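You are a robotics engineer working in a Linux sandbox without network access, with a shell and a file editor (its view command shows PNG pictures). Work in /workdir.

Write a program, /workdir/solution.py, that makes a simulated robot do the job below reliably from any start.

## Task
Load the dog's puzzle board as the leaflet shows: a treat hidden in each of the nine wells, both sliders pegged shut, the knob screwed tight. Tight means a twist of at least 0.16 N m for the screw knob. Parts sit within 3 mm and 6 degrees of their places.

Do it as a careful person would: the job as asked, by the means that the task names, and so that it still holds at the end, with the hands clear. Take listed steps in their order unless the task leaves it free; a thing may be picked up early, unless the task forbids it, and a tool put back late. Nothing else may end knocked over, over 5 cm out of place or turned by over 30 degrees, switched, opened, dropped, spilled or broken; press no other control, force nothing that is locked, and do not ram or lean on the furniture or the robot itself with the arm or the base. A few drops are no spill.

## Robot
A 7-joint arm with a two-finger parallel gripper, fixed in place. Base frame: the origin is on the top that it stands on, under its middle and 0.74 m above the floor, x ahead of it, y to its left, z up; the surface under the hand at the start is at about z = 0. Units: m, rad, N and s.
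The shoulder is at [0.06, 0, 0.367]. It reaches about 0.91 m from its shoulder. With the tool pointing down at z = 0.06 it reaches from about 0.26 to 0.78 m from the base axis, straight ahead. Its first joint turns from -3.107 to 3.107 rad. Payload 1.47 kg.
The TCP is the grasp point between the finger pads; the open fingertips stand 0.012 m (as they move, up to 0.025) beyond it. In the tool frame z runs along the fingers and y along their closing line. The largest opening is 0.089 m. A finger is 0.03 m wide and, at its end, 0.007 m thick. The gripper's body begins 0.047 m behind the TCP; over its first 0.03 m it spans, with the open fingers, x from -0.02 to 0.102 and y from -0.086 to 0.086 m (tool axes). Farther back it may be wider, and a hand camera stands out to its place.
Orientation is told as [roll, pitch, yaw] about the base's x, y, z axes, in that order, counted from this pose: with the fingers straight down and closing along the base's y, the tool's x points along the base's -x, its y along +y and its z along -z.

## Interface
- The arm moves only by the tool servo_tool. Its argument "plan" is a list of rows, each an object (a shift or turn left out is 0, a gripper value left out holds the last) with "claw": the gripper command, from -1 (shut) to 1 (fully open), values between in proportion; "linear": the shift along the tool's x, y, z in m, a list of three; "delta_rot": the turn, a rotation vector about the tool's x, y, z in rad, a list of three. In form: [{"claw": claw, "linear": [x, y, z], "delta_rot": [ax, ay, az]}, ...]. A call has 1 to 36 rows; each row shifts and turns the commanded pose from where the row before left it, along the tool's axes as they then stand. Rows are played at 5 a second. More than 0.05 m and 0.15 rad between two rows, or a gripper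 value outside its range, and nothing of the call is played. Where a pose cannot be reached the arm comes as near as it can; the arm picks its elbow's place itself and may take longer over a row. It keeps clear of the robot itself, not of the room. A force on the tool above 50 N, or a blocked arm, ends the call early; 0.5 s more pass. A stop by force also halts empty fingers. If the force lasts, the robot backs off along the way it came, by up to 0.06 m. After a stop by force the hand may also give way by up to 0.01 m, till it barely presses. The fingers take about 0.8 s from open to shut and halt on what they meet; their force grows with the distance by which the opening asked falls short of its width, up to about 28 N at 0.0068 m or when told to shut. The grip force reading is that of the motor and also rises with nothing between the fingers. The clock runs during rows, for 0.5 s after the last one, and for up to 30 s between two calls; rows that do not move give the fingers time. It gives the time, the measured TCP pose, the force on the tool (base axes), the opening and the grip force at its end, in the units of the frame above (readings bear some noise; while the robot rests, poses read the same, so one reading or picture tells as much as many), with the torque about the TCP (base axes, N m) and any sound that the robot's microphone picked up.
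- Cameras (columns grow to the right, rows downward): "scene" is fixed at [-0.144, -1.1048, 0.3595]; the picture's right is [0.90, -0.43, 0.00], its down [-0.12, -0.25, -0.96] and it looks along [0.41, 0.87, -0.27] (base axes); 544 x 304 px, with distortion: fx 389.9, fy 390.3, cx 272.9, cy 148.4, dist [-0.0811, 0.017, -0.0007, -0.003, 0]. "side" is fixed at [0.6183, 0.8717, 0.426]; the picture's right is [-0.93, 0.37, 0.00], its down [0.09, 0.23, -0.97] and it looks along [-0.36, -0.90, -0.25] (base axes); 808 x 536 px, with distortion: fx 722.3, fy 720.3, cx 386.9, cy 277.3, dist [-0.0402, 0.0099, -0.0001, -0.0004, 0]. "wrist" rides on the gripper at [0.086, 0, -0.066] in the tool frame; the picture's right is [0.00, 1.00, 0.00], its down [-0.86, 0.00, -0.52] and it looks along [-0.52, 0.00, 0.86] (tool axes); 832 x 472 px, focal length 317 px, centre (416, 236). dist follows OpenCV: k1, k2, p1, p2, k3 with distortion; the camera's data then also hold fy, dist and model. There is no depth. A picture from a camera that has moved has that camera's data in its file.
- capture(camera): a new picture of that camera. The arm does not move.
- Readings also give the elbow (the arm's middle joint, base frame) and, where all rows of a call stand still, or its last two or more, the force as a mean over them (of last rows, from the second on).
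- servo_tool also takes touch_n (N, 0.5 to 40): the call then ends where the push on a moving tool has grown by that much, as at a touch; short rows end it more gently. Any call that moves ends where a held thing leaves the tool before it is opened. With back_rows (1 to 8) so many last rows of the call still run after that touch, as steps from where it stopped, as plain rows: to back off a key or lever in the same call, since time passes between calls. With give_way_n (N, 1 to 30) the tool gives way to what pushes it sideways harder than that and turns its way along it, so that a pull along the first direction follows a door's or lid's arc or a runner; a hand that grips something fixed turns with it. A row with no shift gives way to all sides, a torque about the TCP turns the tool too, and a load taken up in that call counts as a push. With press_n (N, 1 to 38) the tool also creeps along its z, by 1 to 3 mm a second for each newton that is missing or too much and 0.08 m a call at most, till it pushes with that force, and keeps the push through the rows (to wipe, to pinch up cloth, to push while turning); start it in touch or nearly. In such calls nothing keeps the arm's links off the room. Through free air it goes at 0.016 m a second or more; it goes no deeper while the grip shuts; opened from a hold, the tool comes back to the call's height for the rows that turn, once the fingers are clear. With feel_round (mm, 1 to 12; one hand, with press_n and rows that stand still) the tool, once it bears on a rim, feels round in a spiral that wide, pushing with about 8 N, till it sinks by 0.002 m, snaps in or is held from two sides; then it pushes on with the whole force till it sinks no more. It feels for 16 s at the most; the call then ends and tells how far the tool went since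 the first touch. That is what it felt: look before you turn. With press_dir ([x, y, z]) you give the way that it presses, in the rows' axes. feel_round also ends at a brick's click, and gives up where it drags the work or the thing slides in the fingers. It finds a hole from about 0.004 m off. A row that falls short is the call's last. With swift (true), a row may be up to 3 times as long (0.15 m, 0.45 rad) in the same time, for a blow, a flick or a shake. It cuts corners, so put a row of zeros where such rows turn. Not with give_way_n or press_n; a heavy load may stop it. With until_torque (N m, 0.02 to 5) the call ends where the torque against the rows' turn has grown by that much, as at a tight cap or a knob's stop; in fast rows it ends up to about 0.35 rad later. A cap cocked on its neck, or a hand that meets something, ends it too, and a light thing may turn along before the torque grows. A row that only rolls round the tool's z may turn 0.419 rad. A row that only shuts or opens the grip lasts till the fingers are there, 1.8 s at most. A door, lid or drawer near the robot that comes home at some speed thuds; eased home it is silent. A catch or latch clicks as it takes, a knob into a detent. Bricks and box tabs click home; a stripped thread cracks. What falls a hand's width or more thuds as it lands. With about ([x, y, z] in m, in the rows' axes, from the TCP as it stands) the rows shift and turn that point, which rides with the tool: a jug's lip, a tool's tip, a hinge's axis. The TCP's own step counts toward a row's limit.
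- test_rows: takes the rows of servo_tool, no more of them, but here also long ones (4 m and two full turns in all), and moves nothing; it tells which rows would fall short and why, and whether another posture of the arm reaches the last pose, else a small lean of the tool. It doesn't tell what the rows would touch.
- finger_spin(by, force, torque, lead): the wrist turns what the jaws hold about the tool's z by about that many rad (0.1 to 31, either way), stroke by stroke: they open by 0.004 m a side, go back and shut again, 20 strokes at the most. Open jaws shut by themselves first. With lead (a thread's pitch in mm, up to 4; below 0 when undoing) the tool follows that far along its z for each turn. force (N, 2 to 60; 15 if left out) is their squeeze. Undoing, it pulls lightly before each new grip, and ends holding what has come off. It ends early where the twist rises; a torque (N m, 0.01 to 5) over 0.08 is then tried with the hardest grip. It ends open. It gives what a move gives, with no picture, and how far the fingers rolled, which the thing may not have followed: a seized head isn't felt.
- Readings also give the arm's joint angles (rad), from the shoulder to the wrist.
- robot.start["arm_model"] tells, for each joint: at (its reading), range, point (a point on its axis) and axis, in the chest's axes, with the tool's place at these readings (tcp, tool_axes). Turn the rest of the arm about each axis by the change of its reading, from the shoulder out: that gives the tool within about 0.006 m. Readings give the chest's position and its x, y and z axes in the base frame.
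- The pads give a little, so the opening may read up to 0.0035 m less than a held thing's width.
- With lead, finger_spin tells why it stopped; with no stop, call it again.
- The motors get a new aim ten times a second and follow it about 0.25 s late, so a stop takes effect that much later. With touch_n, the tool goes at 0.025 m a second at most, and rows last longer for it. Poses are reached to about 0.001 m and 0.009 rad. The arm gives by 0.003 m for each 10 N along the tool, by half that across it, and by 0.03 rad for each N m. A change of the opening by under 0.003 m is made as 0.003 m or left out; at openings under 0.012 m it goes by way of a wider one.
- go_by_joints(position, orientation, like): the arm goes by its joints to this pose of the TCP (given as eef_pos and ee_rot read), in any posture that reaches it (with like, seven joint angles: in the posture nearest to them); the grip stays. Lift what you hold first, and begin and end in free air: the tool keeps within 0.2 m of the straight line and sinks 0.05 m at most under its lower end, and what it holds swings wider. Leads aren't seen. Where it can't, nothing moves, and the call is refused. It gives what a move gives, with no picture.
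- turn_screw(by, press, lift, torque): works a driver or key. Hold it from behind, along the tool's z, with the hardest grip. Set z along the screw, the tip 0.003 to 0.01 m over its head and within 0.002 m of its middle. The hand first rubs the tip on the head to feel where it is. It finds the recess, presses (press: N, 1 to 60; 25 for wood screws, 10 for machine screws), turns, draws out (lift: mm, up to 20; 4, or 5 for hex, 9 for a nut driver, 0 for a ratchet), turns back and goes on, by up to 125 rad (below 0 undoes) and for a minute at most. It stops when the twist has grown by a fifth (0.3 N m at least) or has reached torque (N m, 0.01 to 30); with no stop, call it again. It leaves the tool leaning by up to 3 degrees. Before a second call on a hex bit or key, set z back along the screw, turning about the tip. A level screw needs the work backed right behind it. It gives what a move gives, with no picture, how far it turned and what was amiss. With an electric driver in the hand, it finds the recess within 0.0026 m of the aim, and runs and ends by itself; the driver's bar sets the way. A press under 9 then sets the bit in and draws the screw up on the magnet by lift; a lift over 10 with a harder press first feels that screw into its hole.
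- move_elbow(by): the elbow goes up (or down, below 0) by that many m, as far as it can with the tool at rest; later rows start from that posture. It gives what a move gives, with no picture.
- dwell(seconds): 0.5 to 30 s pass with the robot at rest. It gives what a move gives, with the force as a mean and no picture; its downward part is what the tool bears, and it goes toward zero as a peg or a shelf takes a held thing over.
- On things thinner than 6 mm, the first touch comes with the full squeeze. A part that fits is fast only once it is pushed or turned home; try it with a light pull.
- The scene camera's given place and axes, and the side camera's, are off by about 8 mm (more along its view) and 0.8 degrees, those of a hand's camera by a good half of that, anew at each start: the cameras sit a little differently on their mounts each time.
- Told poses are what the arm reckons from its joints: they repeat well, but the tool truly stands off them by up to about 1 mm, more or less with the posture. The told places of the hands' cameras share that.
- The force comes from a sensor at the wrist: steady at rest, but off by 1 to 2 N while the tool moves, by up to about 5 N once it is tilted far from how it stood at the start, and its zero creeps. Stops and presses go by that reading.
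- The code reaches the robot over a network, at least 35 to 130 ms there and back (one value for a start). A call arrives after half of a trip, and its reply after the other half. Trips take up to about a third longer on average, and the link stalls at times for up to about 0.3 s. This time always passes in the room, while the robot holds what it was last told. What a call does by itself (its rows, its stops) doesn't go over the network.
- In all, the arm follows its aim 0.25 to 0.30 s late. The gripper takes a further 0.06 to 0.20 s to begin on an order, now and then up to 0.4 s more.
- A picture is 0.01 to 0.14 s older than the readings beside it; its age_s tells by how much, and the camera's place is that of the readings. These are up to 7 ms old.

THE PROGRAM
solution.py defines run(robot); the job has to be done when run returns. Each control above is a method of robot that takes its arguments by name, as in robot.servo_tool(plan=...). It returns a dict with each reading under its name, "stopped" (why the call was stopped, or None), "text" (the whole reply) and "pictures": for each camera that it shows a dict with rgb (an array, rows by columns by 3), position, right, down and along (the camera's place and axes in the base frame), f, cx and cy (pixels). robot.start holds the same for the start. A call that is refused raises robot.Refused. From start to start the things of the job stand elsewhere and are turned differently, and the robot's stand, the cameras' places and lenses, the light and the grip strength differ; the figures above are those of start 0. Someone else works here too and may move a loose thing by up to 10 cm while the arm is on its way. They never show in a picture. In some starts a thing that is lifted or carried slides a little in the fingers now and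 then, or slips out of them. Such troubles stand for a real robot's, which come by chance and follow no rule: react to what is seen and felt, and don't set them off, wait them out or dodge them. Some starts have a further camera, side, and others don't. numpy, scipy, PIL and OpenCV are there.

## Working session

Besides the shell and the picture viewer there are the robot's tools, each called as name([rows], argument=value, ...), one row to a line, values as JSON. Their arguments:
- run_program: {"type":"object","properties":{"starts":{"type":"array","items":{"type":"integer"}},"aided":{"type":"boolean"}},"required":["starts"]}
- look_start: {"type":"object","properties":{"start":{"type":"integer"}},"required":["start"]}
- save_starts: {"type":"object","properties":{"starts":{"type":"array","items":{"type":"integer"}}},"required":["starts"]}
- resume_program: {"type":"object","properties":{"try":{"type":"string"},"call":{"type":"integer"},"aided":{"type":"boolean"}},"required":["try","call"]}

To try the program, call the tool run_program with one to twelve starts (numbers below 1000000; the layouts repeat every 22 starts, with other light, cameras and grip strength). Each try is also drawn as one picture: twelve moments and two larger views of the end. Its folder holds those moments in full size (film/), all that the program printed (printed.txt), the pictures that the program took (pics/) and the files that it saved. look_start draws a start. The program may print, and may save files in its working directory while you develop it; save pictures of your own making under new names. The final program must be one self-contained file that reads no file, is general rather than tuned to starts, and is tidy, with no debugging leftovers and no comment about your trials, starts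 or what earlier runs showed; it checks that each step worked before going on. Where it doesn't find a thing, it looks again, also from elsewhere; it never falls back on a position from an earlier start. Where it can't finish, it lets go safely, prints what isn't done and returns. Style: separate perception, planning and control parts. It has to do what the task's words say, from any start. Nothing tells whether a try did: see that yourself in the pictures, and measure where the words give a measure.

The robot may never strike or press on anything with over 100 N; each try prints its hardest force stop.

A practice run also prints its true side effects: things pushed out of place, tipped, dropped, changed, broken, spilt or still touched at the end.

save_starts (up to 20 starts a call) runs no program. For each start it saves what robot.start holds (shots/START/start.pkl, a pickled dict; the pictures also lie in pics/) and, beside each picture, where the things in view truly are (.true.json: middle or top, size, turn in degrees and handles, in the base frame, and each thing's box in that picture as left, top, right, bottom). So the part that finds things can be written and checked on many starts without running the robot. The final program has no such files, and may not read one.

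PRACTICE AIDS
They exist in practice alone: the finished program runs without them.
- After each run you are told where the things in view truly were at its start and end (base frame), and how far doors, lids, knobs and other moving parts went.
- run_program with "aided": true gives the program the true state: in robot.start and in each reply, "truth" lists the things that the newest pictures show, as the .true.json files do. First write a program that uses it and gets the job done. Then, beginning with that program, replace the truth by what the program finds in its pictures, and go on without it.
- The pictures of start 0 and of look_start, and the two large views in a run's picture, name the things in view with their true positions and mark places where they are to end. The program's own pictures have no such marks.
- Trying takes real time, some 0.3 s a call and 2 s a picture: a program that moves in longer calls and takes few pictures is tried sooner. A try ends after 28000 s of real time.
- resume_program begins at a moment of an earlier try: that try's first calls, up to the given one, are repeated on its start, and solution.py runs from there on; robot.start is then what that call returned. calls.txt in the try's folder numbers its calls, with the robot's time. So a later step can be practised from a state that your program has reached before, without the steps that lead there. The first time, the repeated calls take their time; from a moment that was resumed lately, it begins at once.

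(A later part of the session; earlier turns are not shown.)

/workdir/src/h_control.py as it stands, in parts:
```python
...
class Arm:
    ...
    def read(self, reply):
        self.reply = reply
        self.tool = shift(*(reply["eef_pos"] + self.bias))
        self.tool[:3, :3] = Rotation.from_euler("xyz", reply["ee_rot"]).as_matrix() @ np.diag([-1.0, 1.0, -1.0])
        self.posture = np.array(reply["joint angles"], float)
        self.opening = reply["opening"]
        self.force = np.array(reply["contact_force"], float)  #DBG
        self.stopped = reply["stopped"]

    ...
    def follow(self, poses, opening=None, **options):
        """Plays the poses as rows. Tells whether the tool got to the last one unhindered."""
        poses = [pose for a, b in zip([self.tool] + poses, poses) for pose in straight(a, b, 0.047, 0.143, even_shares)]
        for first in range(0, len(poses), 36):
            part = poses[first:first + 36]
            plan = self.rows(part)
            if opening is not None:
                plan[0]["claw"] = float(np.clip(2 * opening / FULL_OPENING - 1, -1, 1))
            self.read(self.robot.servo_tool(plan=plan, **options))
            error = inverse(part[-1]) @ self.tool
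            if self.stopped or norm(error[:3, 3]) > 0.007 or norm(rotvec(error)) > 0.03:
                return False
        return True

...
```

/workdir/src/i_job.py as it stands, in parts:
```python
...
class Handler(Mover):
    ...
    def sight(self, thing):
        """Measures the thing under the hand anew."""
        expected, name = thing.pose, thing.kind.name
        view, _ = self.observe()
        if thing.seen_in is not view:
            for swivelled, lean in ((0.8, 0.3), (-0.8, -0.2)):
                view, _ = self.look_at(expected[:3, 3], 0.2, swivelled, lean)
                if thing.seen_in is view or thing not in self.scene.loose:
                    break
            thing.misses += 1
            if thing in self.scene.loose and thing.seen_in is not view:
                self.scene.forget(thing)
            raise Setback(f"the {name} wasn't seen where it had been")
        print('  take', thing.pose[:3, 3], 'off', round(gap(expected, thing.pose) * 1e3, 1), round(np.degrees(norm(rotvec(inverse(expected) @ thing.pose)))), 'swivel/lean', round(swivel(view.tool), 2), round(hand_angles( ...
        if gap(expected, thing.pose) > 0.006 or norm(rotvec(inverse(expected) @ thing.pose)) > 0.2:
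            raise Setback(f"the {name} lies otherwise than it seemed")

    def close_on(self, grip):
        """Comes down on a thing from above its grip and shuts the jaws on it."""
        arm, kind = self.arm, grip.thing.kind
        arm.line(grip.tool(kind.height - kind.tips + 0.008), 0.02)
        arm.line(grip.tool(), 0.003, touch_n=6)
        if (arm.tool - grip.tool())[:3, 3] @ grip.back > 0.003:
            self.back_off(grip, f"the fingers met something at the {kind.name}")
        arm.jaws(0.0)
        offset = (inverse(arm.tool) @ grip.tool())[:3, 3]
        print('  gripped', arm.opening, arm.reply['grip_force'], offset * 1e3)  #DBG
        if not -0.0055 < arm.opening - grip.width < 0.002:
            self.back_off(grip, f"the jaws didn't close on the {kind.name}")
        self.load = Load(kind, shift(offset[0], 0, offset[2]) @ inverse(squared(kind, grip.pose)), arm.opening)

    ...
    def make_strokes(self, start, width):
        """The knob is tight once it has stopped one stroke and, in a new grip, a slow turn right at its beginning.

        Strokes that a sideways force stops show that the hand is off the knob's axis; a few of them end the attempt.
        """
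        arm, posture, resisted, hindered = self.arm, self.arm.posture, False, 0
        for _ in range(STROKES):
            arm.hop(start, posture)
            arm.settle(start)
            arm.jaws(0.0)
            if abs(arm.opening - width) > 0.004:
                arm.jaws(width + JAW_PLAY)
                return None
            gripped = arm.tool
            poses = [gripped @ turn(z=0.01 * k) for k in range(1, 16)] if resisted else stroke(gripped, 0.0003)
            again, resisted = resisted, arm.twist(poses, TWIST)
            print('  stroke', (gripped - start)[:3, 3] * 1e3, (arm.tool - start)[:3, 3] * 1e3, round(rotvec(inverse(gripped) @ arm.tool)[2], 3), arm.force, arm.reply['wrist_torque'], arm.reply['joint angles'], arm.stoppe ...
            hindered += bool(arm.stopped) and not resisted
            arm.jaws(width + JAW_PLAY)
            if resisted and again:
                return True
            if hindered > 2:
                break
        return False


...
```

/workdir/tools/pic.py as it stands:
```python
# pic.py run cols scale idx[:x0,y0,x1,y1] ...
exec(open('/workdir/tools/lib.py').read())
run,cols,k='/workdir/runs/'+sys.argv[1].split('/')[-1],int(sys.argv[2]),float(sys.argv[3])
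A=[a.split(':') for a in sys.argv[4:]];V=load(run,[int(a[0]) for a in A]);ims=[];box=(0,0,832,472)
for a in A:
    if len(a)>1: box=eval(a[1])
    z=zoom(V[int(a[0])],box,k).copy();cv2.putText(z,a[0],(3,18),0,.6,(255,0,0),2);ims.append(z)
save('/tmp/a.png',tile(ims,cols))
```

run_program(starts=[2040,2041,2042,2043,2044,2045,2046,2047,2048,2049,2050,2051], aided=true)

```text
start 2040: the program ran to its end; ended at 849 s after 561 calls; force stops 0; side effects: none; picture: runs/046_start2040/film.png
truly, at the start (base frame, m): puzzle board middle [0.241, -0.252, 0.031], turned -78.0 degrees; liver treat middle [0.178, 0.119, 0.012], turned -99.0 degrees; liver treat middle [0.18, 0.073, 0.012], turned -82.0 degrees; liver treat middle [0.182, 0.027, 0.012], turned -88.0 degrees; liver treat middle [0.224, 0.121, 0.012], turned -94.0 degrees; liver treat middle [0.226, 0.075, 0.012], turned -77.0 degrees; liver treat middle [0.228, 0.029, 0.012], turned -83.0 degrees; liver treat middle [0.27, 0.123, 0.012], turned -89.0 degrees; liver treat middle [0.272, 0.077, 0.012], turned -95.0 degrees; liver treat middle [0.274, 0.031, 0.012], turned -78.0 degrees; cover cup middle [0.35, -0.486, 0.024], turned -23.0 degrees; cover cup middle [0.423, -0.587, 0.024], turned -17.0 degrees; cover cup middle [0.346, -0.65, 0.024], turned -4.0 degrees; bone block middle [0.278, -0.493, 0.013], turned -92.0 degrees; bone block middle [0.278, -0.605, 0.013], turned -88.0 degrees; slider lid middle [0.19, -0.491, 0.016], turned -84.0 degrees
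truly, at the end (base frame, m): puzzle board middle [0.241, -0.252, 0.031], turned -79.0 degrees; liver treat middle [0.318, -0.303, 0.029], turned -155.0 degrees; liver treat middle [0.305, -0.239, 0.029], turned -139.0 degrees; liver treat middle [0.292, -0.177, 0.029], turned -139.0 degrees; liver treat middle [0.183, -0.309, 0.018], turned -151.0 degrees; liver treat middle [0.295, -0.37, 0.016], turned -170.0 degrees; liver treat middle [0.23, -0.218, 0.026], turned -139.0 degrees; liver treat middle [0.165, -0.221, 0.018], turned -154.0 degrees; liver treat middle [0.245, -0.288, 0.026], turned -153.0 degrees; liver treat middle [0.244, -0.123, 0.016], turned -168.0 degrees; cover cup middle [0.292, -0.177, 0.05], turned 7.0 degrees; cover cup middle [0.306, -0.239, 0.05], turned -8.0 degrees; cover cup middle [0.319, -0.302, 0.05], turned -40.0 degrees; bone block middle [0.183, -0.31, 0.042], turned -79.0 degrees; bone block middle [0.166, -0.222, 0.042], turned -78.0 degrees; slider lid middle [0.246, -0.122, 0.043], turned 11.0 degrees
[561 p69] Done: the board is loaded.
real 1379 cpu 32

start 2041: the program ran to its end; ended at 722 s after 542 calls; force stops 0; side effects: none; picture: runs/046_start2041/film.png
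truly, at the start (base frame, m): puzzle board middle [0.252, -0.075, 0.031], turned -84.0 degrees; liver treat middle [0.177, 0.316, 0.012], turned -119.0 degrees; liver treat middle [0.163, 0.273, 0.012], turned -102.0 degrees; liver treat middle [0.148, 0.229, 0.012], turned -108.0 degrees; liver treat middle [0.221, 0.302, 0.012], turned -114.0 degrees; liver treat middle [0.206, 0.258, 0.012], turned -97.0 degrees; liver treat middle [0.192, 0.215, 0.012], turned -103.0 degrees; liver treat middle [0.264, 0.287, 0.012], turned -109.0 degrees; liver treat middle [0.25, 0.244, 0.012], turned -115.0 degrees; liver treat middle [0.235, 0.2, 0.012], turned -98.0 degrees; cover cup middle [0.422, -0.271, 0.024], turned -10.0 degrees; cover cup middle [0.342, -0.309, 0.024], turned 10.0 degrees; cover cup middle [0.458, -0.393, 0.024], turned 15.0 degrees; bone block middle [0.267, -0.297, 0.013], turned -101.0 degrees; bone block middle [0.27, -0.394, 0.013], turned -98.0 degrees; slider lid middle [0.163, -0.293, 0.016], turned -86.0 degrees
truly, at the end (base frame, m): puzzle board middle [0.25, -0.074, 0.031], turned -86.0 degrees; liver treat middle [0.244, -0.038, 0.026], turned 170.0 degrees; liver treat middle [0.289, -0.199, 0.016], turned 95.0 degrees; liver treat middle [0.32, -0.134, 0.029], turned 155.0 degrees; liver treat middle [0.27, 0.054, 0.016], turned -161.0 degrees; liver treat middle [0.185, -0.124, 0.018], turned 140.0 degrees; liver treat middle [0.311, -0.006, 0.029], turned -175.0 degrees; liver treat middle [0.179, -0.035, 0.018], turned 155.0 degrees; liver treat middle [0.248, -0.111, 0.026], turned 154.0 degrees; liver treat middle [0.315, -0.069, 0.029], turned 169.0 degrees; cover cup middle [0.422, -0.271, 0.024], turned -10.0 degrees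; cover cup middle [0.342, -0.309, 0.024], turned 10.0 degrees; cover cup middle [0.458, -0.393, 0.024], turned 15.0 degrees; bone block middle [0.267, -0.297, 0.013], turned -101.0 degrees; bone block middle [0.27, -0.394, 0.013], turned -98.0 degrees; slider lid middle [0.271, 0.054, 0.043], turned 4.0 degrees
[215 p35] Setback: the treat under a cup didn't go in.
[415 p63] Setback: the knob didn't get tight.
[461 p72] Setback: no way to a knob.
[467 p73] Setback: no way to a knob.
[473 p74] Setback: no way to a knob.
[479 p75] Setback: no way to a knob.
[485 p76] Setback: no way to a knob.
[491 p77] Setback: no way to a knob.
[542 p85] Not done: knob, block, block, cup, cup, cup, tightening the knob, the last look.
real 872 cpu 52

start 2042: the program ran to its end; ended at 886 s after 579 calls; force stops 0; side effects: none; picture: runs/046_start2042/film.png
truly, at the start (base frame, m): puzzle board middle [0.307, -0.168, 0.031], turned -78.0 degrees; liver treat middle [0.21, 0.231, 0.012], turned -114.0 degrees; liver treat middle [0.2, 0.186, 0.012], turned -97.0 degrees; liver treat middle [0.19, 0.141, 0.012], turned -103.0 degrees; liver treat middle [0.255, 0.221, 0.012], turned -109.0 degrees; liver treat middle [0.245, 0.176, 0.012], turned -92.0 degrees; liver treat middle [0.235, 0.131, 0.012], turned -98.0 degrees; liver treat middle [0.3, 0.211, 0.012], turned -104.0 degrees; liver treat middle [0.29, 0.166, 0.012], turned -110.0 degrees; liver treat middle [0.28, 0.121, 0.012], turned -93.0 degrees; cover cup middle [0.344, -0.398, 0.024], turned 3.0 degrees; cover cup middle [0.48, -0.441, 0.024], turned 2.0 degrees; cover cup middle [0.376, -0.469, 0.024], turned -35.0 degrees; bone block middle [0.268, -0.408, 0.013], turned -92.0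 degrees; bone block middle [0.293, -0.491, 0.013], turned -80.0 degrees; slider lid middle [0.097, -0.276, 0.016], turned -59.0 degrees
truly, at the end (base frame, m): puzzle board middle [0.307, -0.168, 0.031], turned -78.0 degrees; liver treat middle [0.309, -0.039, 0.016], turned 178.0 degrees; liver treat middle [0.356, -0.092, 0.029], turned 177.0 degrees; liver treat middle [0.384, -0.217, 0.029], turned -109.0 degrees; liver treat middle [0.295, -0.134, 0.026], turned 147.0 degrees; liver treat middle [0.372, -0.155, 0.029], turned -123.0 degrees; liver treat middle [0.25, -0.226, 0.018], turned -139.0 degrees; liver treat middle [0.362, -0.284, 0.016], turned 99.0 degrees; liver treat middle [0.31, -0.204, 0.026], turned 145.0 degrees; liver treat middle [0.23, -0.139, 0.018], turned -120.0 degrees; cover cup middle [0.385, -0.217, 0.05], turned 3.0 degrees; cover cup middle [0.372, -0.154, 0.05], turned 30.0 degrees; cover cup middle [0.357, -0.091, 0.05], turned -2.0 degrees; bone block middle [0.25, -0.227, 0.042], turned -78.0 degrees; bone block middle [0.231, -0.139, 0.042], turned -78.0 degrees; slider lid middle [0.364, -0.284, 0.043], turned 12.0 degrees
[158 p28] Setback: the treat wasn't seen where it had been.
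[579 p73] Done: the board is loaded.
real 1445 cpu 37

start 2043: the program ran to its end; ended at 923 s after 576 calls; force stops 0; side effects: none; picture: runs/046_start2043/film.png
truly, at the start (base frame, m): puzzle board middle [0.306, -0.159, 0.031], turned -94.0 degrees; liver treat middle [0.199, 0.21, 0.012], turned -103.0 degrees; liver treat middle [0.197, 0.164, 0.012], turned -86.0 degrees; liver treat middle [0.195, 0.118, 0.012], turned -92.0 degrees; liver treat middle [0.245, 0.208, 0.012], turned -98.0 degrees; liver treat middle [0.243, 0.162, 0.012], turned -81.0 degrees; liver treat middle [0.241, 0.116, 0.012], turned -87.0 degrees; liver treat middle [0.291, 0.206, 0.012], turned -93.0 degrees; liver treat middle [0.289, 0.16, 0.012], turned -99.0 degrees; liver treat middle [0.287, 0.114, 0.012], turned -82.0 degrees; cover cup middle [0.465, -0.375, 0.024], turned 4.0 degrees; cover cup middle [0.395, -0.418, 0.024], turned 6.0 degrees; cover cup middle [0.467, -0.502, 0.024], turned -24.0 degrees; bone block middle [0.274, -0.376, 0.013], turned -89.0 degrees; bone block middle [0.282, -0.462, 0.013], turned -87.0 degrees; slider lid middle [0.122, -0.307, 0.016], turned -59.0 degrees
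truly, at the end (base frame, m): puzzle board middle [0.305, -0.159, 0.031], turned -94.0 degrees; liver treat middle [0.304, -0.123, 0.026], turned 160.0 degrees; liver treat middle [0.367, -0.229, 0.029], turned -125.0 degrees; liver treat middle [0.372, -0.165, 0.029], turned -125.0 degrees; liver treat middle [0.326, -0.286, 0.016], turned 131.0 degrees; liver treat middle [0.376, -0.101, 0.029], turned -110.0 degrees; liver treat middle [0.234, -0.199, 0.018], turned -138.0 degrees; liver treat middle [0.344, -0.036, 0.016], turned -93.0 degrees; liver treat middle [0.299, -0.196, 0.026], turned -125.0 degrees; liver treat middle [0.241, -0.11, 0.018], turned -124.0 degrees; cover cup middle [0.366, -0.228, 0.05], turned 7.0 degrees; cover cup middle [0.372, -0.165, 0.05], turned 40.0 degrees; cover cup middle [0.376, -0.101, 0.05], turned 5.0 degrees; bone block middle [0.234, -0.199, 0.042], turned -94.0 degrees; bone block middle [0.241, -0.109, 0.042], turned -95.0 degrees; slider lid middle [0.328, -0.288, 0.043], turned -4.0 degrees
[56 p12] Setback: the treat lies otherwise than it seemed.
[138 p25] Setback: the treat lies otherwise than it seemed.
[186 p33] Setback: the treat wasn't seen where it had been.
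[576 p73] Done: the board is loaded.
real 1467 cpu 39

start 2044: the program ran to its end; ended at 1052 s after 736 calls; force stops 0; side effects: none; picture: runs/046_start2044/film.png
truly, at the start (base frame, m): puzzle board middle [0.248, 0.07, 0.031], turned -89.0 degrees; liver treat middle [0.197, 0.415, 0.012], turned -115.0 degrees; liver treat middle [0.186, 0.37, 0.012], turned -98.0 degrees; liver treat middle [0.175, 0.325, 0.012], turned -104.0 degrees; liver treat middle [0.242, 0.404, 0.012], turned -110.0 degrees; liver treat middle [0.231, 0.359, 0.012], turned -93.0 degrees; liver treat middle [0.22, 0.314, 0.012], turned -99.0 degrees; liver treat middle [0.287, 0.392, 0.012], turned -105.0 degrees; liver treat middle [0.276, 0.348, 0.012], turned -111.0 degrees; liver treat middle [0.264, 0.303, 0.012], turned -94.0 degrees; cover cup middle [0.345, -0.187, 0.024], turned -22.0 degrees; cover cup middle [0.355, -0.26, 0.024], turned 0.0 degrees; cover cup middle [0.351, -0.362, 0.024], turned -4.0 degrees; bone block middle [0.283, -0.15, 0.013], turned -88.0 degrees; bone block middle [0.263, -0.257, 0.013], turned -90.0 degrees; slider lid middle [0.122, -0.187, 0.016], turned -84.0 degrees
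truly, at the end (base frame, m): puzzle board middle [0.247, 0.069, 0.031], turned -89.0 degrees; liver treat middle [0.242, 0.105, 0.026], turned -149.0 degrees; liver treat middle [0.179, 0.112, 0.018], turned -136.0 degrees; liver treat middle [0.279, -0.057, 0.016], turned 163.0 degrees; liver treat middle [0.243, 0.033, 0.026], turned -164.0 degrees; liver treat middle [0.312, 0.069, 0.029], turned -135.0 degrees; liver treat middle [0.313, 0.134, 0.029], turned -164.0 degrees; liver treat middle [0.179, 0.023, 0.018], turned -163.0 degrees; liver treat middle [0.275, 0.195, 0.016], turned -86.0 degrees; liver treat middle [0.314, 0.007, 0.029], turned 166.0 degrees; cover cup middle [0.313, 0.07, 0.05], turned 32.0 degrees; cover cup middle [0.315, 0.006, 0.05], turned 36.0 degrees; cover cup middle [0.312, 0.134, 0.05], turned 76.0 degrees; bone block middle [0.178, 0.112, 0.042], turned -89.0 degrees; bone block middle [0.18, 0.023, 0.042], turned -89.0 degrees; slider lid middle [0.281, -0.057, 0.043], turned 1.0 degrees
[399 p57] Setback: the knob didn't get tight.
[454 p58] Setback: the knob didn't get tight.
[521 p59] Setback: the knob didn't get tight.
[574 p60] Setback: the knob didn't get tight.
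[736 p79] Done: the board is loaded.
real 1630 cpu 47

start 2045: the program ran to its end; ended at 970 s after 636 calls; force stops 0; side effects: none; picture: runs/046_start2045/film.png
truly, at the start (base frame, m): puzzle board middle [0.326, 0.096, 0.031], turned -34.0 degrees; liver treat middle [-0.013, 0.266, 0.012], turned -36.0 degrees; liver treat middle [0.028, 0.247, 0.012], turned -19.0 degrees; liver treat middle [0.07, 0.227, 0.012], turned -25.0 degrees; liver treat middle [0.007, 0.308, 0.012], turned -31.0 degrees; liver treat middle [0.048, 0.288, 0.012], turned -14.0 degrees; liver treat middle [0.09, 0.269, 0.012], turned -20.0 degrees; liver treat middle [0.026, 0.35, 0.012], turned -26.0 degrees; liver treat middle [0.068, 0.33, 0.012], turned -32.0 degrees; liver treat middle [0.109, 0.31, 0.012], turned -15.0 degrees; cover cup middle [0.547, -0.008, 0.024], turned 53.0 degrees; cover cup middle [0.58, -0.083, 0.024], turned 57.0 degrees; cover cup middle [0.652, -0.006, 0.024], turned 39.0 degrees; bone block middle [0.483, -0.067, 0.013], turned -46.0 degrees; bone block middle [0.557, -0.152, 0.013], turned -48.0 degrees; slider lid middle [0.413, -0.135, 0.016], turned -60.0 degrees
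truly, at the end (base frame, m): puzzle board middle [0.326, 0.096, 0.031], turned -34.0 degrees; liver treat middle [0.31, 0.187, 0.029], turned -34.0 degrees; liver treat middle [0.325, 0.015, 0.018], turned -92.0 degrees; liver treat middle [0.294, 0.112, 0.026], turned -64.0 degrees; liver treat middle [0.25, 0.064, 0.018], turned -65.0 degrees; liver treat middle [0.354, 0.073, 0.026], turned -79.0 degrees; cover cup middle [0.309, 0.187, 0.05], turned 94.0 degrees; cover cup middle [0.415, 0.115, 0.05], turned 81.0 degrees; cover cup middle [0.363, 0.151, 0.05], turned 82.0 degrees; bone block middle [0.325, 0.015, 0.042], turned -34.0 degrees; bone block middle [0.25, 0.065, 0.042], turned -34.0 degrees; slider lid middle [0.448, 0.051, 0.043], turned 56.0 degrees; locking peg middle [0.429, 0.023, 0.036], turned 123.0 degrees; slider lid middle [0.238, 0.193, 0.043], turned 56.0 degrees; locking peg middle [0.22, 0.164, 0.036], turned 121.0 degrees; swivel bar middle [0.324, 0.093, 0.043], turned -34.0 degrees
[172 p31] Setback: the treat wasn't seen where it had been.
[178 p33] Setback: the treat wasn't seen where it had been.
[181 p34] Setback: something is in the way at the treat.
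[190 p37] Setback: the treat wasn't seen where it had been.
[199 p40] Setback: the treat wasn't seen where it had been.
[239 p46] Setback: the treat slipped out of the fingers.
[636 p88] Done: the board is loaded.
real 1514 cpu 44

start 2046: the program ran to its end; ended at 923 s after 600 calls; force stops 0; side effects: none; picture: runs/046_start2046/film.png
truly, at the start (base frame, m): puzzle board middle [0.227, -0.236, 0.031], turned -94.0 degrees; liver treat middle [0.207, 0.134, 0.012], turned -124.0 degrees; liver treat middle [0.189, 0.092, 0.012], turned -107.0 degrees; liver treat middle [0.171, 0.049, 0.012], turned -113.0 degrees; liver treat middle [0.25, 0.116, 0.012], turned -119.0 degrees; liver treat middle [0.232, 0.074, 0.012], turned -102.0 degrees; liver treat middle [0.214, 0.031, 0.012], turned -108.0 degrees; liver treat middle [0.292, 0.098, 0.012], turned -114.0 degrees; liver treat middle [0.274, 0.056, 0.012], turned -120.0 degrees; liver treat middle [0.256, 0.013, 0.012], turned -103.0 degrees; cover cup middle [0.297, -0.473, 0.024], turned 29.0 degrees; cover cup middle [0.399, -0.541, 0.024], turned -9.0 degrees; cover cup middle [0.421, -0.634, 0.024], turned 10.0 degrees; bone block middle [0.413, -0.417, 0.013], turned -87.0 degrees; bone block middle [0.288, -0.566, 0.013], turned -112.0 degrees; slider lid middle [0.144, -0.451, 0.016], turned -69.0 degrees
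truly, at the end (base frame, m): puzzle board middle [0.226, -0.236, 0.031], turned -94.0 degrees; liver treat middle [0.266, -0.112, 0.016], turned 85.0 degrees; liver treat middle [0.291, -0.241, 0.029], turned -140.0 degrees; liver treat middle [0.289, -0.306, 0.029], turned -156.0 degrees; liver treat middle [0.225, -0.201, 0.026], turned 130.0 degrees; liver treat middle [0.162, -0.186, 0.018], turned -155.0 degrees; liver treat middle [0.296, -0.178, 0.029], turned -109.0 degrees; liver treat middle [0.154, -0.276, 0.018], turned 113.0 degrees; liver treat middle [0.219, -0.271, 0.026], turned -154.0 degrees; liver treat middle [0.245, -0.365, 0.016], turned 174.0 degrees; cover cup middle [0.292, -0.241, 0.05], turned 36.0 degrees; cover cup middle [0.297, -0.177, 0.05], turned 17.0 degrees; cover cup middle [0.287, -0.304, 0.05], turned 84.0 degrees; bone block middle [0.162, -0.185, 0.042], turned -95.0 degrees; bone block middle [0.155, -0.275, 0.042], turned -94.0 degrees; slider lid middle [0.267, -0.113, 0.043], turned -4.0 degrees
[138 p24] Setback: the treat lies otherwise than it seemed.
[600 p76] Done: the board is loaded.
real 1447 cpu 37

start 2047: the program ran to its end; ended at 884 s after 568 calls; force stops 0; side effects: none; picture: runs/046_start2047/film.png
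truly, at the start (base frame, m): puzzle board middle [0.31, 0.066, 0.031], turned -89.0 degrees; liver treat middle [0.203, 0.395, 0.012], turned -112.0 degrees; liver treat middle [0.194, 0.35, 0.012], turned -95.0 degrees; liver treat middle [0.184, 0.305, 0.012], turned -101.0 degrees; liver treat middle [0.248, 0.386, 0.012], turned -107.0 degrees; liver treat middle [0.239, 0.341, 0.012], turned -90.0 degrees; liver treat middle [0.23, 0.296, 0.012], turned -96.0 degrees; liver treat middle [0.293, 0.377, 0.012], turned -102.0 degrees; liver treat middle [0.284, 0.332, 0.012], turned -108.0 degrees; liver treat middle [0.275, 0.287, 0.012], turned -91.0 degrees; cover cup middle [0.392, -0.166, 0.024], turned -6.0 degrees; cover cup middle [0.345, -0.259, 0.024], turned -8.0 degrees; cover cup middle [0.452, -0.348, 0.024], turned -23.0 degrees; bone block middle [0.287, -0.17, 0.013], turned -101.0 degrees; bone block middle [0.277, -0.265, 0.013], turned -75.0 degrees; slider lid middle [0.178, -0.141, 0.016], turned -89.0 degrees
truly, at the end (base frame, m): puzzle board middle [0.31, 0.065, 0.031], turned -89.0 degrees; liver treat middle [0.337, 0.192, 0.016], turned -148.0 degrees; liver treat middle [0.24, 0.108, 0.018], turned -150.0 degrees; liver treat middle [0.305, 0.101, 0.026], turned -163.0 degrees; liver treat middle [0.342, -0.06, 0.016], turned 169.0 degrees; liver treat middle [0.376, 0.067, 0.029], turned -133.0 degrees; liver treat middle [0.376, 0.13, 0.029], turned -134.0 degrees; liver treat middle [0.241, 0.018, 0.018], turned -179.0 degrees; liver treat middle [0.307, 0.029, 0.026], turned -180.0 degrees; liver treat middle [0.377, 0.003, 0.029], turned -132.0 degrees; cover cup middle [0.377, 0.003, 0.05], turned 44.0 degrees; cover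 cup middle [0.375, 0.131, 0.05], turned 55.0 degrees; cover cup middle [0.376, 0.066, 0.05], turned 29.0 degrees; bone block middle [0.241, 0.109, 0.042], turned -89.0 degrees; bone block middle [0.243, 0.019, 0.042], turned -89.0 degrees; slider lid middle [0.344, -0.06, 0.043], turned -89.0 degrees
[530 p67] Setback: the cup slipped out of the fingers.
[568 p75] Done: the board is loaded.
real 1424 cpu 38

start 2048: the program ran to its end; ended at 914 s after 608 calls; force stops 0; side effects: none; picture: runs/046_start2048/film.png
truly, at the start (base frame, m): puzzle board middle [0.245, -0.262, 0.031], turned -109.0 degrees; liver treat middle [0.194, 0.093, 0.012], turned -108.0 degrees; liver treat middle [0.188, 0.047, 0.012], turned -91.0 degrees; liver treat middle [0.183, 0.002, 0.012], turned -97.0 degrees; liver treat middle [0.239, 0.088, 0.012], turned -103.0 degrees; liver treat middle [0.234, 0.042, 0.012], turned -86.0 degrees; liver treat middle [0.228, -0.004, 0.012], turned -92.0 degrees; liver treat middle [0.285, 0.082, 0.012], turned -98.0 degrees; liver treat middle [0.279, 0.036, 0.012], turned -104.0 degrees; liver treat middle [0.274, -0.009, 0.012], turned -87.0 degrees; cover cup middle [0.393, -0.49, 0.024], turned 8.0 degrees; cover cup middle [0.413, -0.568, 0.024], turned -7.0 degrees; cover cup middle [0.486, -0.521, 0.024], turned -2.0 degrees; bone block middle [0.268, -0.504, 0.013], turned -101.0 degrees; bone block middle [0.293, -0.605, 0.013], turned -86.0 degrees; slider lid middle [0.19, -0.495, 0.016], turned -98.0 degrees
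truly, at the end (base frame, m): puzzle board middle [0.245, -0.261, 0.031], turned -109.0 degrees; liver treat middle [0.287, -0.344, 0.029], turned 116.0 degrees; liver treat middle [0.309, -0.283, 0.029], turned -140.0 degrees; liver treat middle [0.328, -0.223, 0.029], turned -124.0 degrees; liver treat middle [0.166, -0.282, 0.018], turned -154.0 degrees; liver treat middle [0.234, -0.39, 0.016], turned 161.0 degrees; liver treat middle [0.314, -0.151, 0.016], turned -127.0 degrees; liver treat middle [0.195, -0.197, 0.018], turned -139.0 degrees; liver treat middle [0.23, -0.295, 0.026], turned -156.0 degrees; liver treat middle [0.253, -0.227, 0.026], turned -138.0 degrees; cover cup middle [0.308, -0.283, 0.05], turned 19.0 degrees; cover cup middle [0.328, -0.222, 0.05], turned 17.0 degrees; cover cup middle [0.288, -0.343, 0.05], turned -2.0 degrees; bone block middle [0.195, -0.196, 0.042], turned -109.0 degrees; bone block middle [0.167, -0.282, 0.042], turned -109.0 degrees; slider lid middle [0.235, -0.391, 0.043], turned -19.0 degrees
[182 p33] Setback: the fingers met something at the treat.
[190 p34] Setback: the fingers met something at the treat.
[566 p70] Setback: the cup slipped out of the fingers.
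[608 p79] Done: the board is loaded.
real 1460 cpu 41

start 2049: the program ran to its end; ended at 954 s after 609 calls; force stops 0; side effects: none; picture: runs/046_start2049/film.png
truly, at the start (base frame, m): puzzle board middle [0.224, -0.244, 0.031], turned -84.0 degrees; liver treat middle [0.215, 0.119, 0.012], turned -129.0 degrees; liver treat middle [0.194, 0.078, 0.012], turned -112.0 degrees; liver treat middle [0.172, 0.038, 0.012], turned -118.0 degrees; liver treat middle [0.256, 0.097, 0.012], turned -124.0 degrees; liver treat middle [0.234, 0.057, 0.012], turned -107.0 degrees; liver treat middle [0.213, 0.016, 0.012], turned -113.0 degrees; liver treat middle [0.296, 0.076, 0.012], turned -119.0 degrees; liver treat middle [0.275, 0.035, 0.012], turned -125.0 degrees; liver treat middle [0.253, -0.006, 0.012], turned -108.0 degrees; cover cup middle [0.343, -0.458, 0.024], turned 7.0 degrees; cover cup middle [0.357, -0.565, 0.024], turned 2.0 degrees; cover cup middle [0.436, -0.659, 0.024], turned -1.0 degrees; bone block middle [0.272, -0.48, 0.013], turned -95.0 degrees; bone block middle [0.297, -0.565, 0.013], turned -89.0 degrees; slider lid middle [0.214, -0.484, 0.016], turned -92.0 degrees
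truly, at the end (base frame, m): puzzle board middle [0.221, -0.242, 0.031], turned -85.0 degrees; liver treat middle [0.263, -0.364, 0.016], turned 125.0 degrees; liver treat middle [0.294, -0.299, 0.029], turned -159.0 degrees; liver treat middle [0.287, -0.237, 0.029], turned -130.0 degrees; liver treat middle [0.213, -0.207, 0.026], turned 125.0 degrees; liver treat middle [0.221, -0.279, 0.026], turned -146.0 degrees; liver treat middle [0.281, -0.172, 0.029], turned -144.0 degrees; liver treat middle [0.148, -0.204, 0.018], turned 109.0 degrees; liver treat middle [0.158, -0.294, 0.018], turned 110.0 degrees; liver treat middle [0.237, -0.113, 0.016], turned -117.0 degrees; cover cup middle [0.281, -0.172, 0.05], turned 31.0 degrees; cover cup middle [0.286, -0.235, 0.05], turned 19.0 degrees; cover cup middle [0.293, -0.299, 0.05], turned 73.0 degrees; bone block middle [0.148, -0.204, 0.042], turned -84.0 degrees; bone block middle [0.158, -0.294, 0.042], turned -84.0 degrees; slider lid middle [0.264, -0.365, 0.043], turned 6.0 degrees
[101 p20] Setback: the treat lies otherwise than it seemed.
[145 p27] Setback: the treat lies otherwise than it seemed.
[192 p34] Setback: the fingers met something at the treat.
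[609 p76] Done: the board is loaded.
real 1515 cpu 42

start 2050: the program ran to its end; ended at 956 s after 618 calls; force stops 0; side effects: none; picture: runs/046_start2050/film.png
truly, at the start (base frame, m): puzzle board middle [0.275, -0.067, 0.031], turned -100.0 degrees; liver treat middle [0.184, 0.294, 0.012], turned -117.0 degrees; liver treat middle [0.171, 0.249, 0.012], turned -100.0 degrees; liver treat middle [0.158, 0.205, 0.012], turned -106.0 degrees; liver treat middle [0.228, 0.281, 0.012], turned -112.0 degrees; liver treat middle [0.215, 0.236, 0.012], turned -95.0 degrees; liver treat middle [0.202, 0.192, 0.012], turned -101.0 degrees; liver treat middle [0.272, 0.268, 0.012], turned -107.0 degrees; liver treat middle [0.259, 0.223, 0.012], turned -113.0 degrees; liver treat middle [0.246, 0.179, 0.012], turned -96.0 degrees; cover cup middle [0.385, -0.297, 0.024], turned -7.0 degrees; cover cup middle [0.347, -0.372, 0.024], turned 4.0 degrees; cover cup middle [0.485, -0.373, 0.024], turned 37.0 degrees; bone block middle [0.27, -0.305, 0.013], turned -66.0 degrees; bone block middle [0.269, -0.407, 0.013], turned -96.0 degrees; slider lid middle [0.069, -0.203, 0.016], turned -123.0 degrees
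truly, at the end (base frame, m): puzzle board middle [0.272, -0.067, 0.031], turned -101.0 degrees; liver treat middle [0.273, -0.03, 0.026], turned 169.0 degrees; liver treat middle [0.325, 0.051, 0.016], turned -176.0 degrees; liver treat middle [0.325, -0.142, 0.029], turned -116.0 degrees; liver treat middle [0.278, -0.196, 0.016], turned 140.0 degrees; liver treat middle [0.197, -0.099, 0.018], turned 139.0 degrees; liver treat middle [0.349, -0.016, 0.029], turned -160.0 degrees; liver treat middle [0.261, -0.101, 0.026], turned 154.0 degrees; liver treat middle [0.214, -0.009, 0.018], turned 168.0 degrees; liver treat middle [0.338, -0.079, 0.029], turned 140.0 degrees; cover cup middle [0.325, -0.142, 0.05], turned 17.0 degrees; cover cup middle [0.349, -0.016, 0.05], turned 61.0 degrees; cover cup middle [0.337, -0.079, 0.05], turned 65.0 degrees; bone block middle [0.197, -0.098, 0.042], turned -101.0 degrees; bone block middle [0.214, -0.01, 0.042], turned -101.0 degrees; slider lid middle [0.279, -0.196, 0.043], turned -11.0 degrees
[120 p21] Setback: the treat lies otherwise than it seemed.
[618 p73] Done: the board is loaded.
real 1564 cpu 43

start 2051: the program ran to its end; ended at 1000 s after 639 calls; force stops 0; side effects: none; picture: runs/046_start2051/film.png
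truly, at the start (base frame, m): puzzle board middle [0.266, 0.065, 0.031], turned -94.0 degrees; liver treat middle [0.172, 0.413, 0.012], turned -112.0 degrees; liver treat middle [0.164, 0.368, 0.012], turned -95.0 degrees; liver treat middle [0.155, 0.322, 0.012], turned -101.0 degrees; liver treat middle [0.217, 0.404, 0.012], turned -107.0 degrees; liver treat middle [0.209, 0.359, 0.012], turned -90.0 degrees; liver treat middle [0.2, 0.314, 0.012], turned -96.0 degrees; liver treat middle [0.263, 0.395, 0.012], turned -102.0 degrees; liver treat middle [0.254, 0.35, 0.012], turned -108.0 degrees; liver treat middle [0.245, 0.305, 0.012], turned -91.0 degrees; cover cup middle [0.364, -0.167, 0.024], turned 6.0 degrees; cover cup middle [0.354, -0.235, 0.024], turned 6.0 degrees; cover cup middle [0.378, -0.311, 0.024], turned 32.0 degrees; bone block middle [0.297, -0.151, 0.013], turned -84.0 degrees; bone block middle [0.292, -0.278, 0.013], turned -100.0 degrees; slider lid middle [0.13, -0.204, 0.016], turned -119.0 degrees
truly, at the end (base frame, m): puzzle board middle [0.265, 0.064, 0.031], turned -94.0 degrees; liver treat middle [0.264, 0.1, 0.026], turned -153.0 degrees; liver treat middle [0.258, 0.028, 0.026], turned -168.0 degrees; liver treat middle [0.286, -0.064, 0.016], turned 159.0 degrees; liver treat middle [0.304, 0.187, 0.016], turned -93.0 degrees; liver treat middle [0.331, 0.058, 0.029], turned -169.0 degrees; liver treat middle [0.194, 0.024, 0.018], turned -170.0 degrees; cover cup middle [0.326, -0.005, 0.05], turned -1.0 degrees; cover cup middle [0.331, 0.059, 0.05], turned 57.0 degrees; cover cup middle [0.336, 0.123, 0.05], turned 108.0 degrees; bone block middle [0.194, 0.024, 0.042], turned -95.0 degrees; bone block middle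 [0.201, 0.114, 0.042], turned -94.0 degrees; slider lid middle [0.288, -0.064, 0.043], turned -94.0 degrees; locking peg middle [0.272, 0.19, 0.036], turned 106.0 degrees; slider lid middle [0.306, 0.187, 0.043], turned -4.0 degrees; locking peg middle [0.253, -0.062, 0.036], turned 49.0 degrees
[119 p21] Setback: the treat slipped out of the fingers.
[150 p26] Setback: the treat lies otherwise than it seemed.
[585 p67] Setback: the cup slipped out of the fingers.
[639 p77] Done: the board is loaded.
real 1589 cpu 49
```

```bash
cd /workdir && grep -A200 "fill ('knob'" runs/046_start2041/log.txt | cut -c1-215 | head -62
```

```text
[378 p60] fill ('knob', 0.0)
[381 p61]   take [ 0.406 -0.496 -0.   ] off 0.5 0 swivel/lean -0.06 -0.0 [-0.77, 0.824, -0.227, 1.623, 0.262, 0.723, -0.098]
[384 p61]   gripped 0.0293 20.4 [ 0.971 -0.016 -0.452]
[392 p62]    held knob 0.0 0.85 [-0.556 -0.318  0.309] [-0.051 -0.029  0.035]
[392 p62]   aim [ 0.251 -0.075 -0.   ] -84.28 swivel 0.74 [0.272, -0.426, -1.04, 3.121, -0.99, 0.435, -0.141]
[396 p62]   down [-1.296  0.23   0.124] True [-5.7  0.7  8.9]
[398 p62]   thread [-0.6 -0.1 -0.3] stopped in row 1: the force on the tool changed by as much as was aske
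[400 p62]   thread [-0.4  0.  -2. ] stopped in row 1: the force on the tool changed by as much as was aske
[404 p62] tighten
[407 p63]   aim [ 0.249 -0.074 -0.   ] -85.69 swivel 0.74 [0.293, -0.452, -1.066, 3.114, -1.012, 0.464, -0.127]
[415 p63] Setback: the knob didn't get tight.
[416 p63] fill ('knob', 0.0)
[422 p64]    seat knob [0.   1.   0.07 0.  ] [0. 0.]
[422 p64]    seat knob [0.   1.   0.06 0.  ] [0. 0.]
[422 p64]    seat knob [0.   1.   0.07 0.  ] [0. 0.]
[422 p64]    seat knob [0.   1.   0.07 0.  ] [0. 0.]
[455 p71]    stray knob [ 0.193 -0.141  0.047] tilt 152 [0.77 0.77]
[455 p71] fill ('knob', 0.0)
[461 p72] Setback: no way to a knob.
[461 p72] fill ('knob', 0.0)
[467 p73] Setback: no way to a knob.
[467 p73] fill ('knob', 0.0)
[473 p74] Setback: no way to a knob.
[473 p74] fill ('knob', 0.0)
[479 p75] Setback: no way to a knob.
[479 p75] fill ('knob', 0.0)
[485 p76] Setback: no way to a knob.
[485 p76] fill ('knob', 0.0)
[491 p77] Setback: no way to a knob.
[491 p77] fill ('knob', 0.0)
[497 p78] Setback: no way to a knob.
[497 p78] fill ('knob', 0.0)
[503 p79] Setback: no way to a knob.
[503 p79] fill ('knob', 0.0)
[509 p80] Setback: no way to a knob.
[509 p80] fill ('knob', 0.0)
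[515 p81] Setback: no way to a knob.
[515 p81] fill ('knob', 0.0)
[521 p82] Setback: no way to a knob.
[521 p82] fill ('knob', 0.0)
[527 p83] Setback: no way to a knob.
[527 p83] fill ('knob', 0.0)
[533 p84] Setback: no way to a knob.
[533 p84] fill ('knob', 0.0)
[539 p85] Setback: no way to a knob.
[542 p85] Not done: knob, block, block, cup, cup, cup, tightening the knob, the last look.
```

```bash
cd /workdir && grep -E "^(38[5-9]|39[0-9]|40[0-9]|41[0-5]) " runs/046_start2041/trace.txt | grep -v "test_rows" | sed -e 's/clock: //; s/eef_pos/p/; s/contact_force/F/; s/wrist_torque/T/; s/joint angles/q/; s/grip_force/g/; s/| ee_rot: [^|]*//; s/the commanded pose now.*//; s/go_by_joints {[^}]*}/joints/; s/servo_tool//' | cut -c1-300; python3 tools/pic.py 046_start2041 2 0.8 62 63 64 71
```

```text
385  {'plan': 4} -> 544.6 | p: [0.406, -0.4959, 0.0747] | F: [-0.1, 0.6, 0.7] | T: [-0.09, -0.01, 0.02] | opening: 0.0293 | g: 20.5 | q: [-0.771, 0.822, -0.227, 1.625, 0.258, 0.724, -0.106]
387  {'plan': 13} -> 548.9 | p: [0.2624, -0.1105, 0.104] | F: [0.0, 0.5, 0.7] | T: [-0.08, 0.01, 0.02] | opening: 0.0293 | g: 20.7 | q: [-0.457, -0.188, -0.061, 3.087, -0.075, 0.241, -0.613]
388 joints -> 550.9 | p: [0.2621, -0.1099, 0.1042] | F: [0.0, 0.6, 0.7] | T: [-0.08, 0.0, 0.02] | opening: 0.0293 | g: 21.1 | q: [0.244, -0.264, -0.991, 3.044, -0.75, 0.328, -0.176]
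389 joints -> 551.8 | p: [0.2619, -0.1107, 0.104] | F: [0.1, 0.5, 0.6] | T: [-0.06, 0.02, 0.02] | opening: 0.0293 | g: 21.1 | q: [0.309, -0.283, -1.079, 3.037, -0.845, 0.346, -0.108]
390  {'plan': 2} -> 552.9 | p: [0.2466, -0.0748, 0.1054] | F: [0.0, 0.2, 0.5] | T: [-0.01, 0.01, 0.02] | opening: 0.0293 | g: 21.4 | q: [0.243, -0.407, -0.997, 3.122, -0.951, 0.417, -0.164]
391 joints -> 553.8 | p: [0.2459, -0.0744, 0.1053] | F: [0.2, 0.5, 1.0] | T: [-0.06, 0.03, 0.02] | opening: 0.0293 | g: 21.4 | q: [0.272, -0.426, -1.04, 3.121, -0.99, 0.435, -0.141]
392 capture {'camera': 'wrist'} -> pic 62 None
393  {'plan': 2} -> 555.2 | p: [0.2467, -0.0767, 0.0969] | F: [0.0, 0.7, 0.7] | T: [-0.09, 0.0, 0.02] | opening: 0.0293 | g: 21.2 | q: [0.307, -0.319, -1.066, 3.11, -1.002, 0.337, -0.122]
394  {'plan': 1} -> 556.1 | p: [0.2474, -0.0754, 0.0969] | F: [0.1, 0.7, 0.6] | T: [-0.09, 0.02, 0.02] | opening: 0.0293 | g: 21.2 | q: [0.314, -0.318, -1.065, 3.11, -0.997, 0.335, -0.119]
395  {'plan': 1} -> 556.9 | p: [0.2475, -0.0755, 0.0969] | F: [0.0, 0.5, 0.6] | T: [-0.06, 0.0, 0.02] | opening: 0.0293 | g: 20.4 | q: [0.321, -0.321, -1.079, 3.108, -0.981, 0.337, -0.14]
396  {'plan': 7, 'touch_n': 6} -> 559.0 | p: [0.2458, -0.0757, 0.0864] | F: [-5.7, 0.7, 8.9] | T: [0.02, 0.14, 0.03] | opening: 0.0293 | g: 21.3 | q: [0.368, -0.194, -1.107, 3.107, -0.976, 0.213, -0.134] | stopped in row 7: the force on the tool changed by as much as was asked; 
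397  {'plan': 30, 'touch_n': 15, 'until_torque': 0.22} -> 559.9 | p: [0.2455, -0.0753, 0.0858] | F: [1.9, 1.5, -9.1] | T: [-0.13, -0.1, -0.01] | opening: 0.0293 | g: 21.1 | q: [0.37, -0.187, -1.107, 3.108, -0.967, 0.206, -0.136] | stopped in row 2: the force on the tool changed by as much as was ask
398  {'plan': 12, 'touch_n': 4} -> 560.7 | p: [0.2449, -0.0754, 0.0855] | F: [-8.8, 2.1, 21.7] | T: [0.0, 0.18, 0.06] | opening: 0.0293 | g: 20.5 | q: [0.37, -0.183, -1.108, 3.108, -0.969, 0.201, -0.136] | stopped in row 1: the force on the tool changed by as much as was asked; 
399  {'plan': 1} -> 561.7 | p: [0.245, -0.0751, 0.0853] | F: [0.3, 2.2, -11.6] | T: [-0.16, -0.05, 0.04] | opening: 0.0289 | g: 20.5 | q: [0.374, -0.182, -1.108, 3.108, -0.963, 0.201, -0.138]
400  {'plan': 13, 'touch_n': 6} -> 562.5 | p: [0.2451, -0.0753, 0.0838] | F: [-2.1, 3.1, 12.8] | T: [0.03, 0.02, -0.02] | opening: 0.0289 | g: 21.1 | q: [0.382, -0.159, -1.115, 3.108, -0.956, 0.176, -0.14] | stopped in row 1: the force on the tool changed by as much as was asked; 
401  {'plan': 1} -> 563.3 | p: [0.2456, -0.0752, 0.0852] | F: [-4.5, 2.1, 0.6] | T: [-0.07, 0.14, 0.03] | opening: 0.0289 | g: 21.4 | q: [0.38, -0.178, -1.112, 3.108, -0.956, 0.197, -0.147]
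402  {'plan': 1, 'claw': -0.12} -> 564.4 | p: [0.2469, -0.0758, 0.0866] | F: [0.2, 0.7, 0.9] | mean force: [-0.61, 0.92, 0.7] | T: [-0.1, 0.04, 0.02] | opening: 0.0391 | g: 0.0 | q: [0.38, -0.192, -1.11, 3.105, -0.951, 0.215, -0.152]
403  {'plan': 4} -> 565.8 | p: [0.2463, -0.0756, 0.1371] | F: [0.4, 0.9, 1.0] | T: [-0.12, 0.05, 0.02] | opening: 0.0391 | g: 0.0 | q: [0.185, -0.712, -0.916, 3.126, -0.901, 0.723, -0.204]
404 joints -> 567.0 | p: [0.2465, -0.0757, 0.1371] | F: [0.2, 0.7, 1.0] | T: [-0.09, 0.04, 0.02] | opening: 0.0391 | g: 0.0 | q: [0.209, -0.728, -0.949, 3.122, -0.93, 0.742, -0.185]
406  {'plan': 2} -> 568.4 | p: [0.2474, -0.0757, 0.1073] | F: [-0.4, 0.7, 0.6] | T: [-0.09, -0.07, 0.02] | opening: 0.0391 | g: 0.0 | q: [0.293, -0.452, -1.066, 3.114, -1.012, 0.464, -0.127]
407 capture {'camera': 'wrist'} -> pic 63 None
408  {'plan': 1, 'claw': -0.02} -> 569.9 | p: [0.2469, -0.0756, 0.1071] | F: [0.2, 0.4, 0.8] | mean force: [0.18, 0.46, 0.79] | T: [-0.05, 0.03, 0.02] | opening: 0.0431 | g: 0.0 | q: [0.29, -0.452, -1.066, 3.114, -1.014, 0.463, -0.127]
409  {'plan': 2} -> 570.9 | p: [0.2452, -0.0746, 0.0977] | F: [0.0, 0.6, 0.9] | T: [-0.09, 0.0, 0.02] | opening: 0.0431 | g: 0.0 | q: [0.321, -0.347, -1.089, 3.114, -1.03, 0.363, -0.08]
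410  {'plan': 7, 'touch_n': 6} -> 572.9 | p: [0.2457, -0.0751, 0.0804] | F: [0.3, 0.5, 0.7] | T: [-0.06, 0.05, 0.01] | opening: 0.0431 | g: 0.2 | q: [0.45, -0.117, -1.168, 3.107, -0.946, 0.136, -0.113]
411 joints -> 573.8 | p: [0.2445, -0.0742, 0.0804] | F: [-0.1, 0.5, 0.9] | T: [-0.07, 0.0, 0.02] | opening: 0.0431 | g: 0.0 | q: [0.44, -0.119, -1.162, 3.108, -0.96, 0.136, -0.103]
412  {'plan': 1} -> 574.6 | p: [0.2454, -0.0751, 0.08] | F: [0.0, 0.3, 1.6] | T: [-0.03, 0.01, 0.04] | opening: 0.0431 | g: 0.1 | q: [0.454, -0.11, -1.171, 3.107, -0.941, 0.127, -0.117]
413  {'plan': 1, 'claw': -1.0} -> 575.9 | p: [0.2451, -0.0751, 0.0799] | F: [-2.2, 1.4, 4.2] | mean force: [-0.38, 0.87, 2.28] | T: [-0.08, 0.03, 0.06] | opening: 0.0072 | g: 21.3 | q: [0.468, -0.115, -1.187, 3.108, -0.906, 0.131, -0.152]
414  {'plan': 1, 'claw': -0.02} -> 577.1 | p: [0.2454, -0.0752, 0.0799] | F: [-0.2, 0.5, 1.3] | mean force: [-0.44, 0.82, 1.24] | T: [-0.07, -0.03, 0.02] | opening: 0.0431 | g: 0.1 | q: [0.471, -0.115, -1.187, 3.108, -0.902, 0.131, -0.154]
415  {'plan': 4} -> 578.5 | p: [0.2443, -0.0754, 0.1247] | F: [-0.1, 0.7, 0.8] | T: [-0.09, -0.01, 0.01] | opening: 0.0431 | g: 0.1 | q: [0.211, -0.632, -0.986, 3.129, -0.962, 0.639, -0.154]
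```

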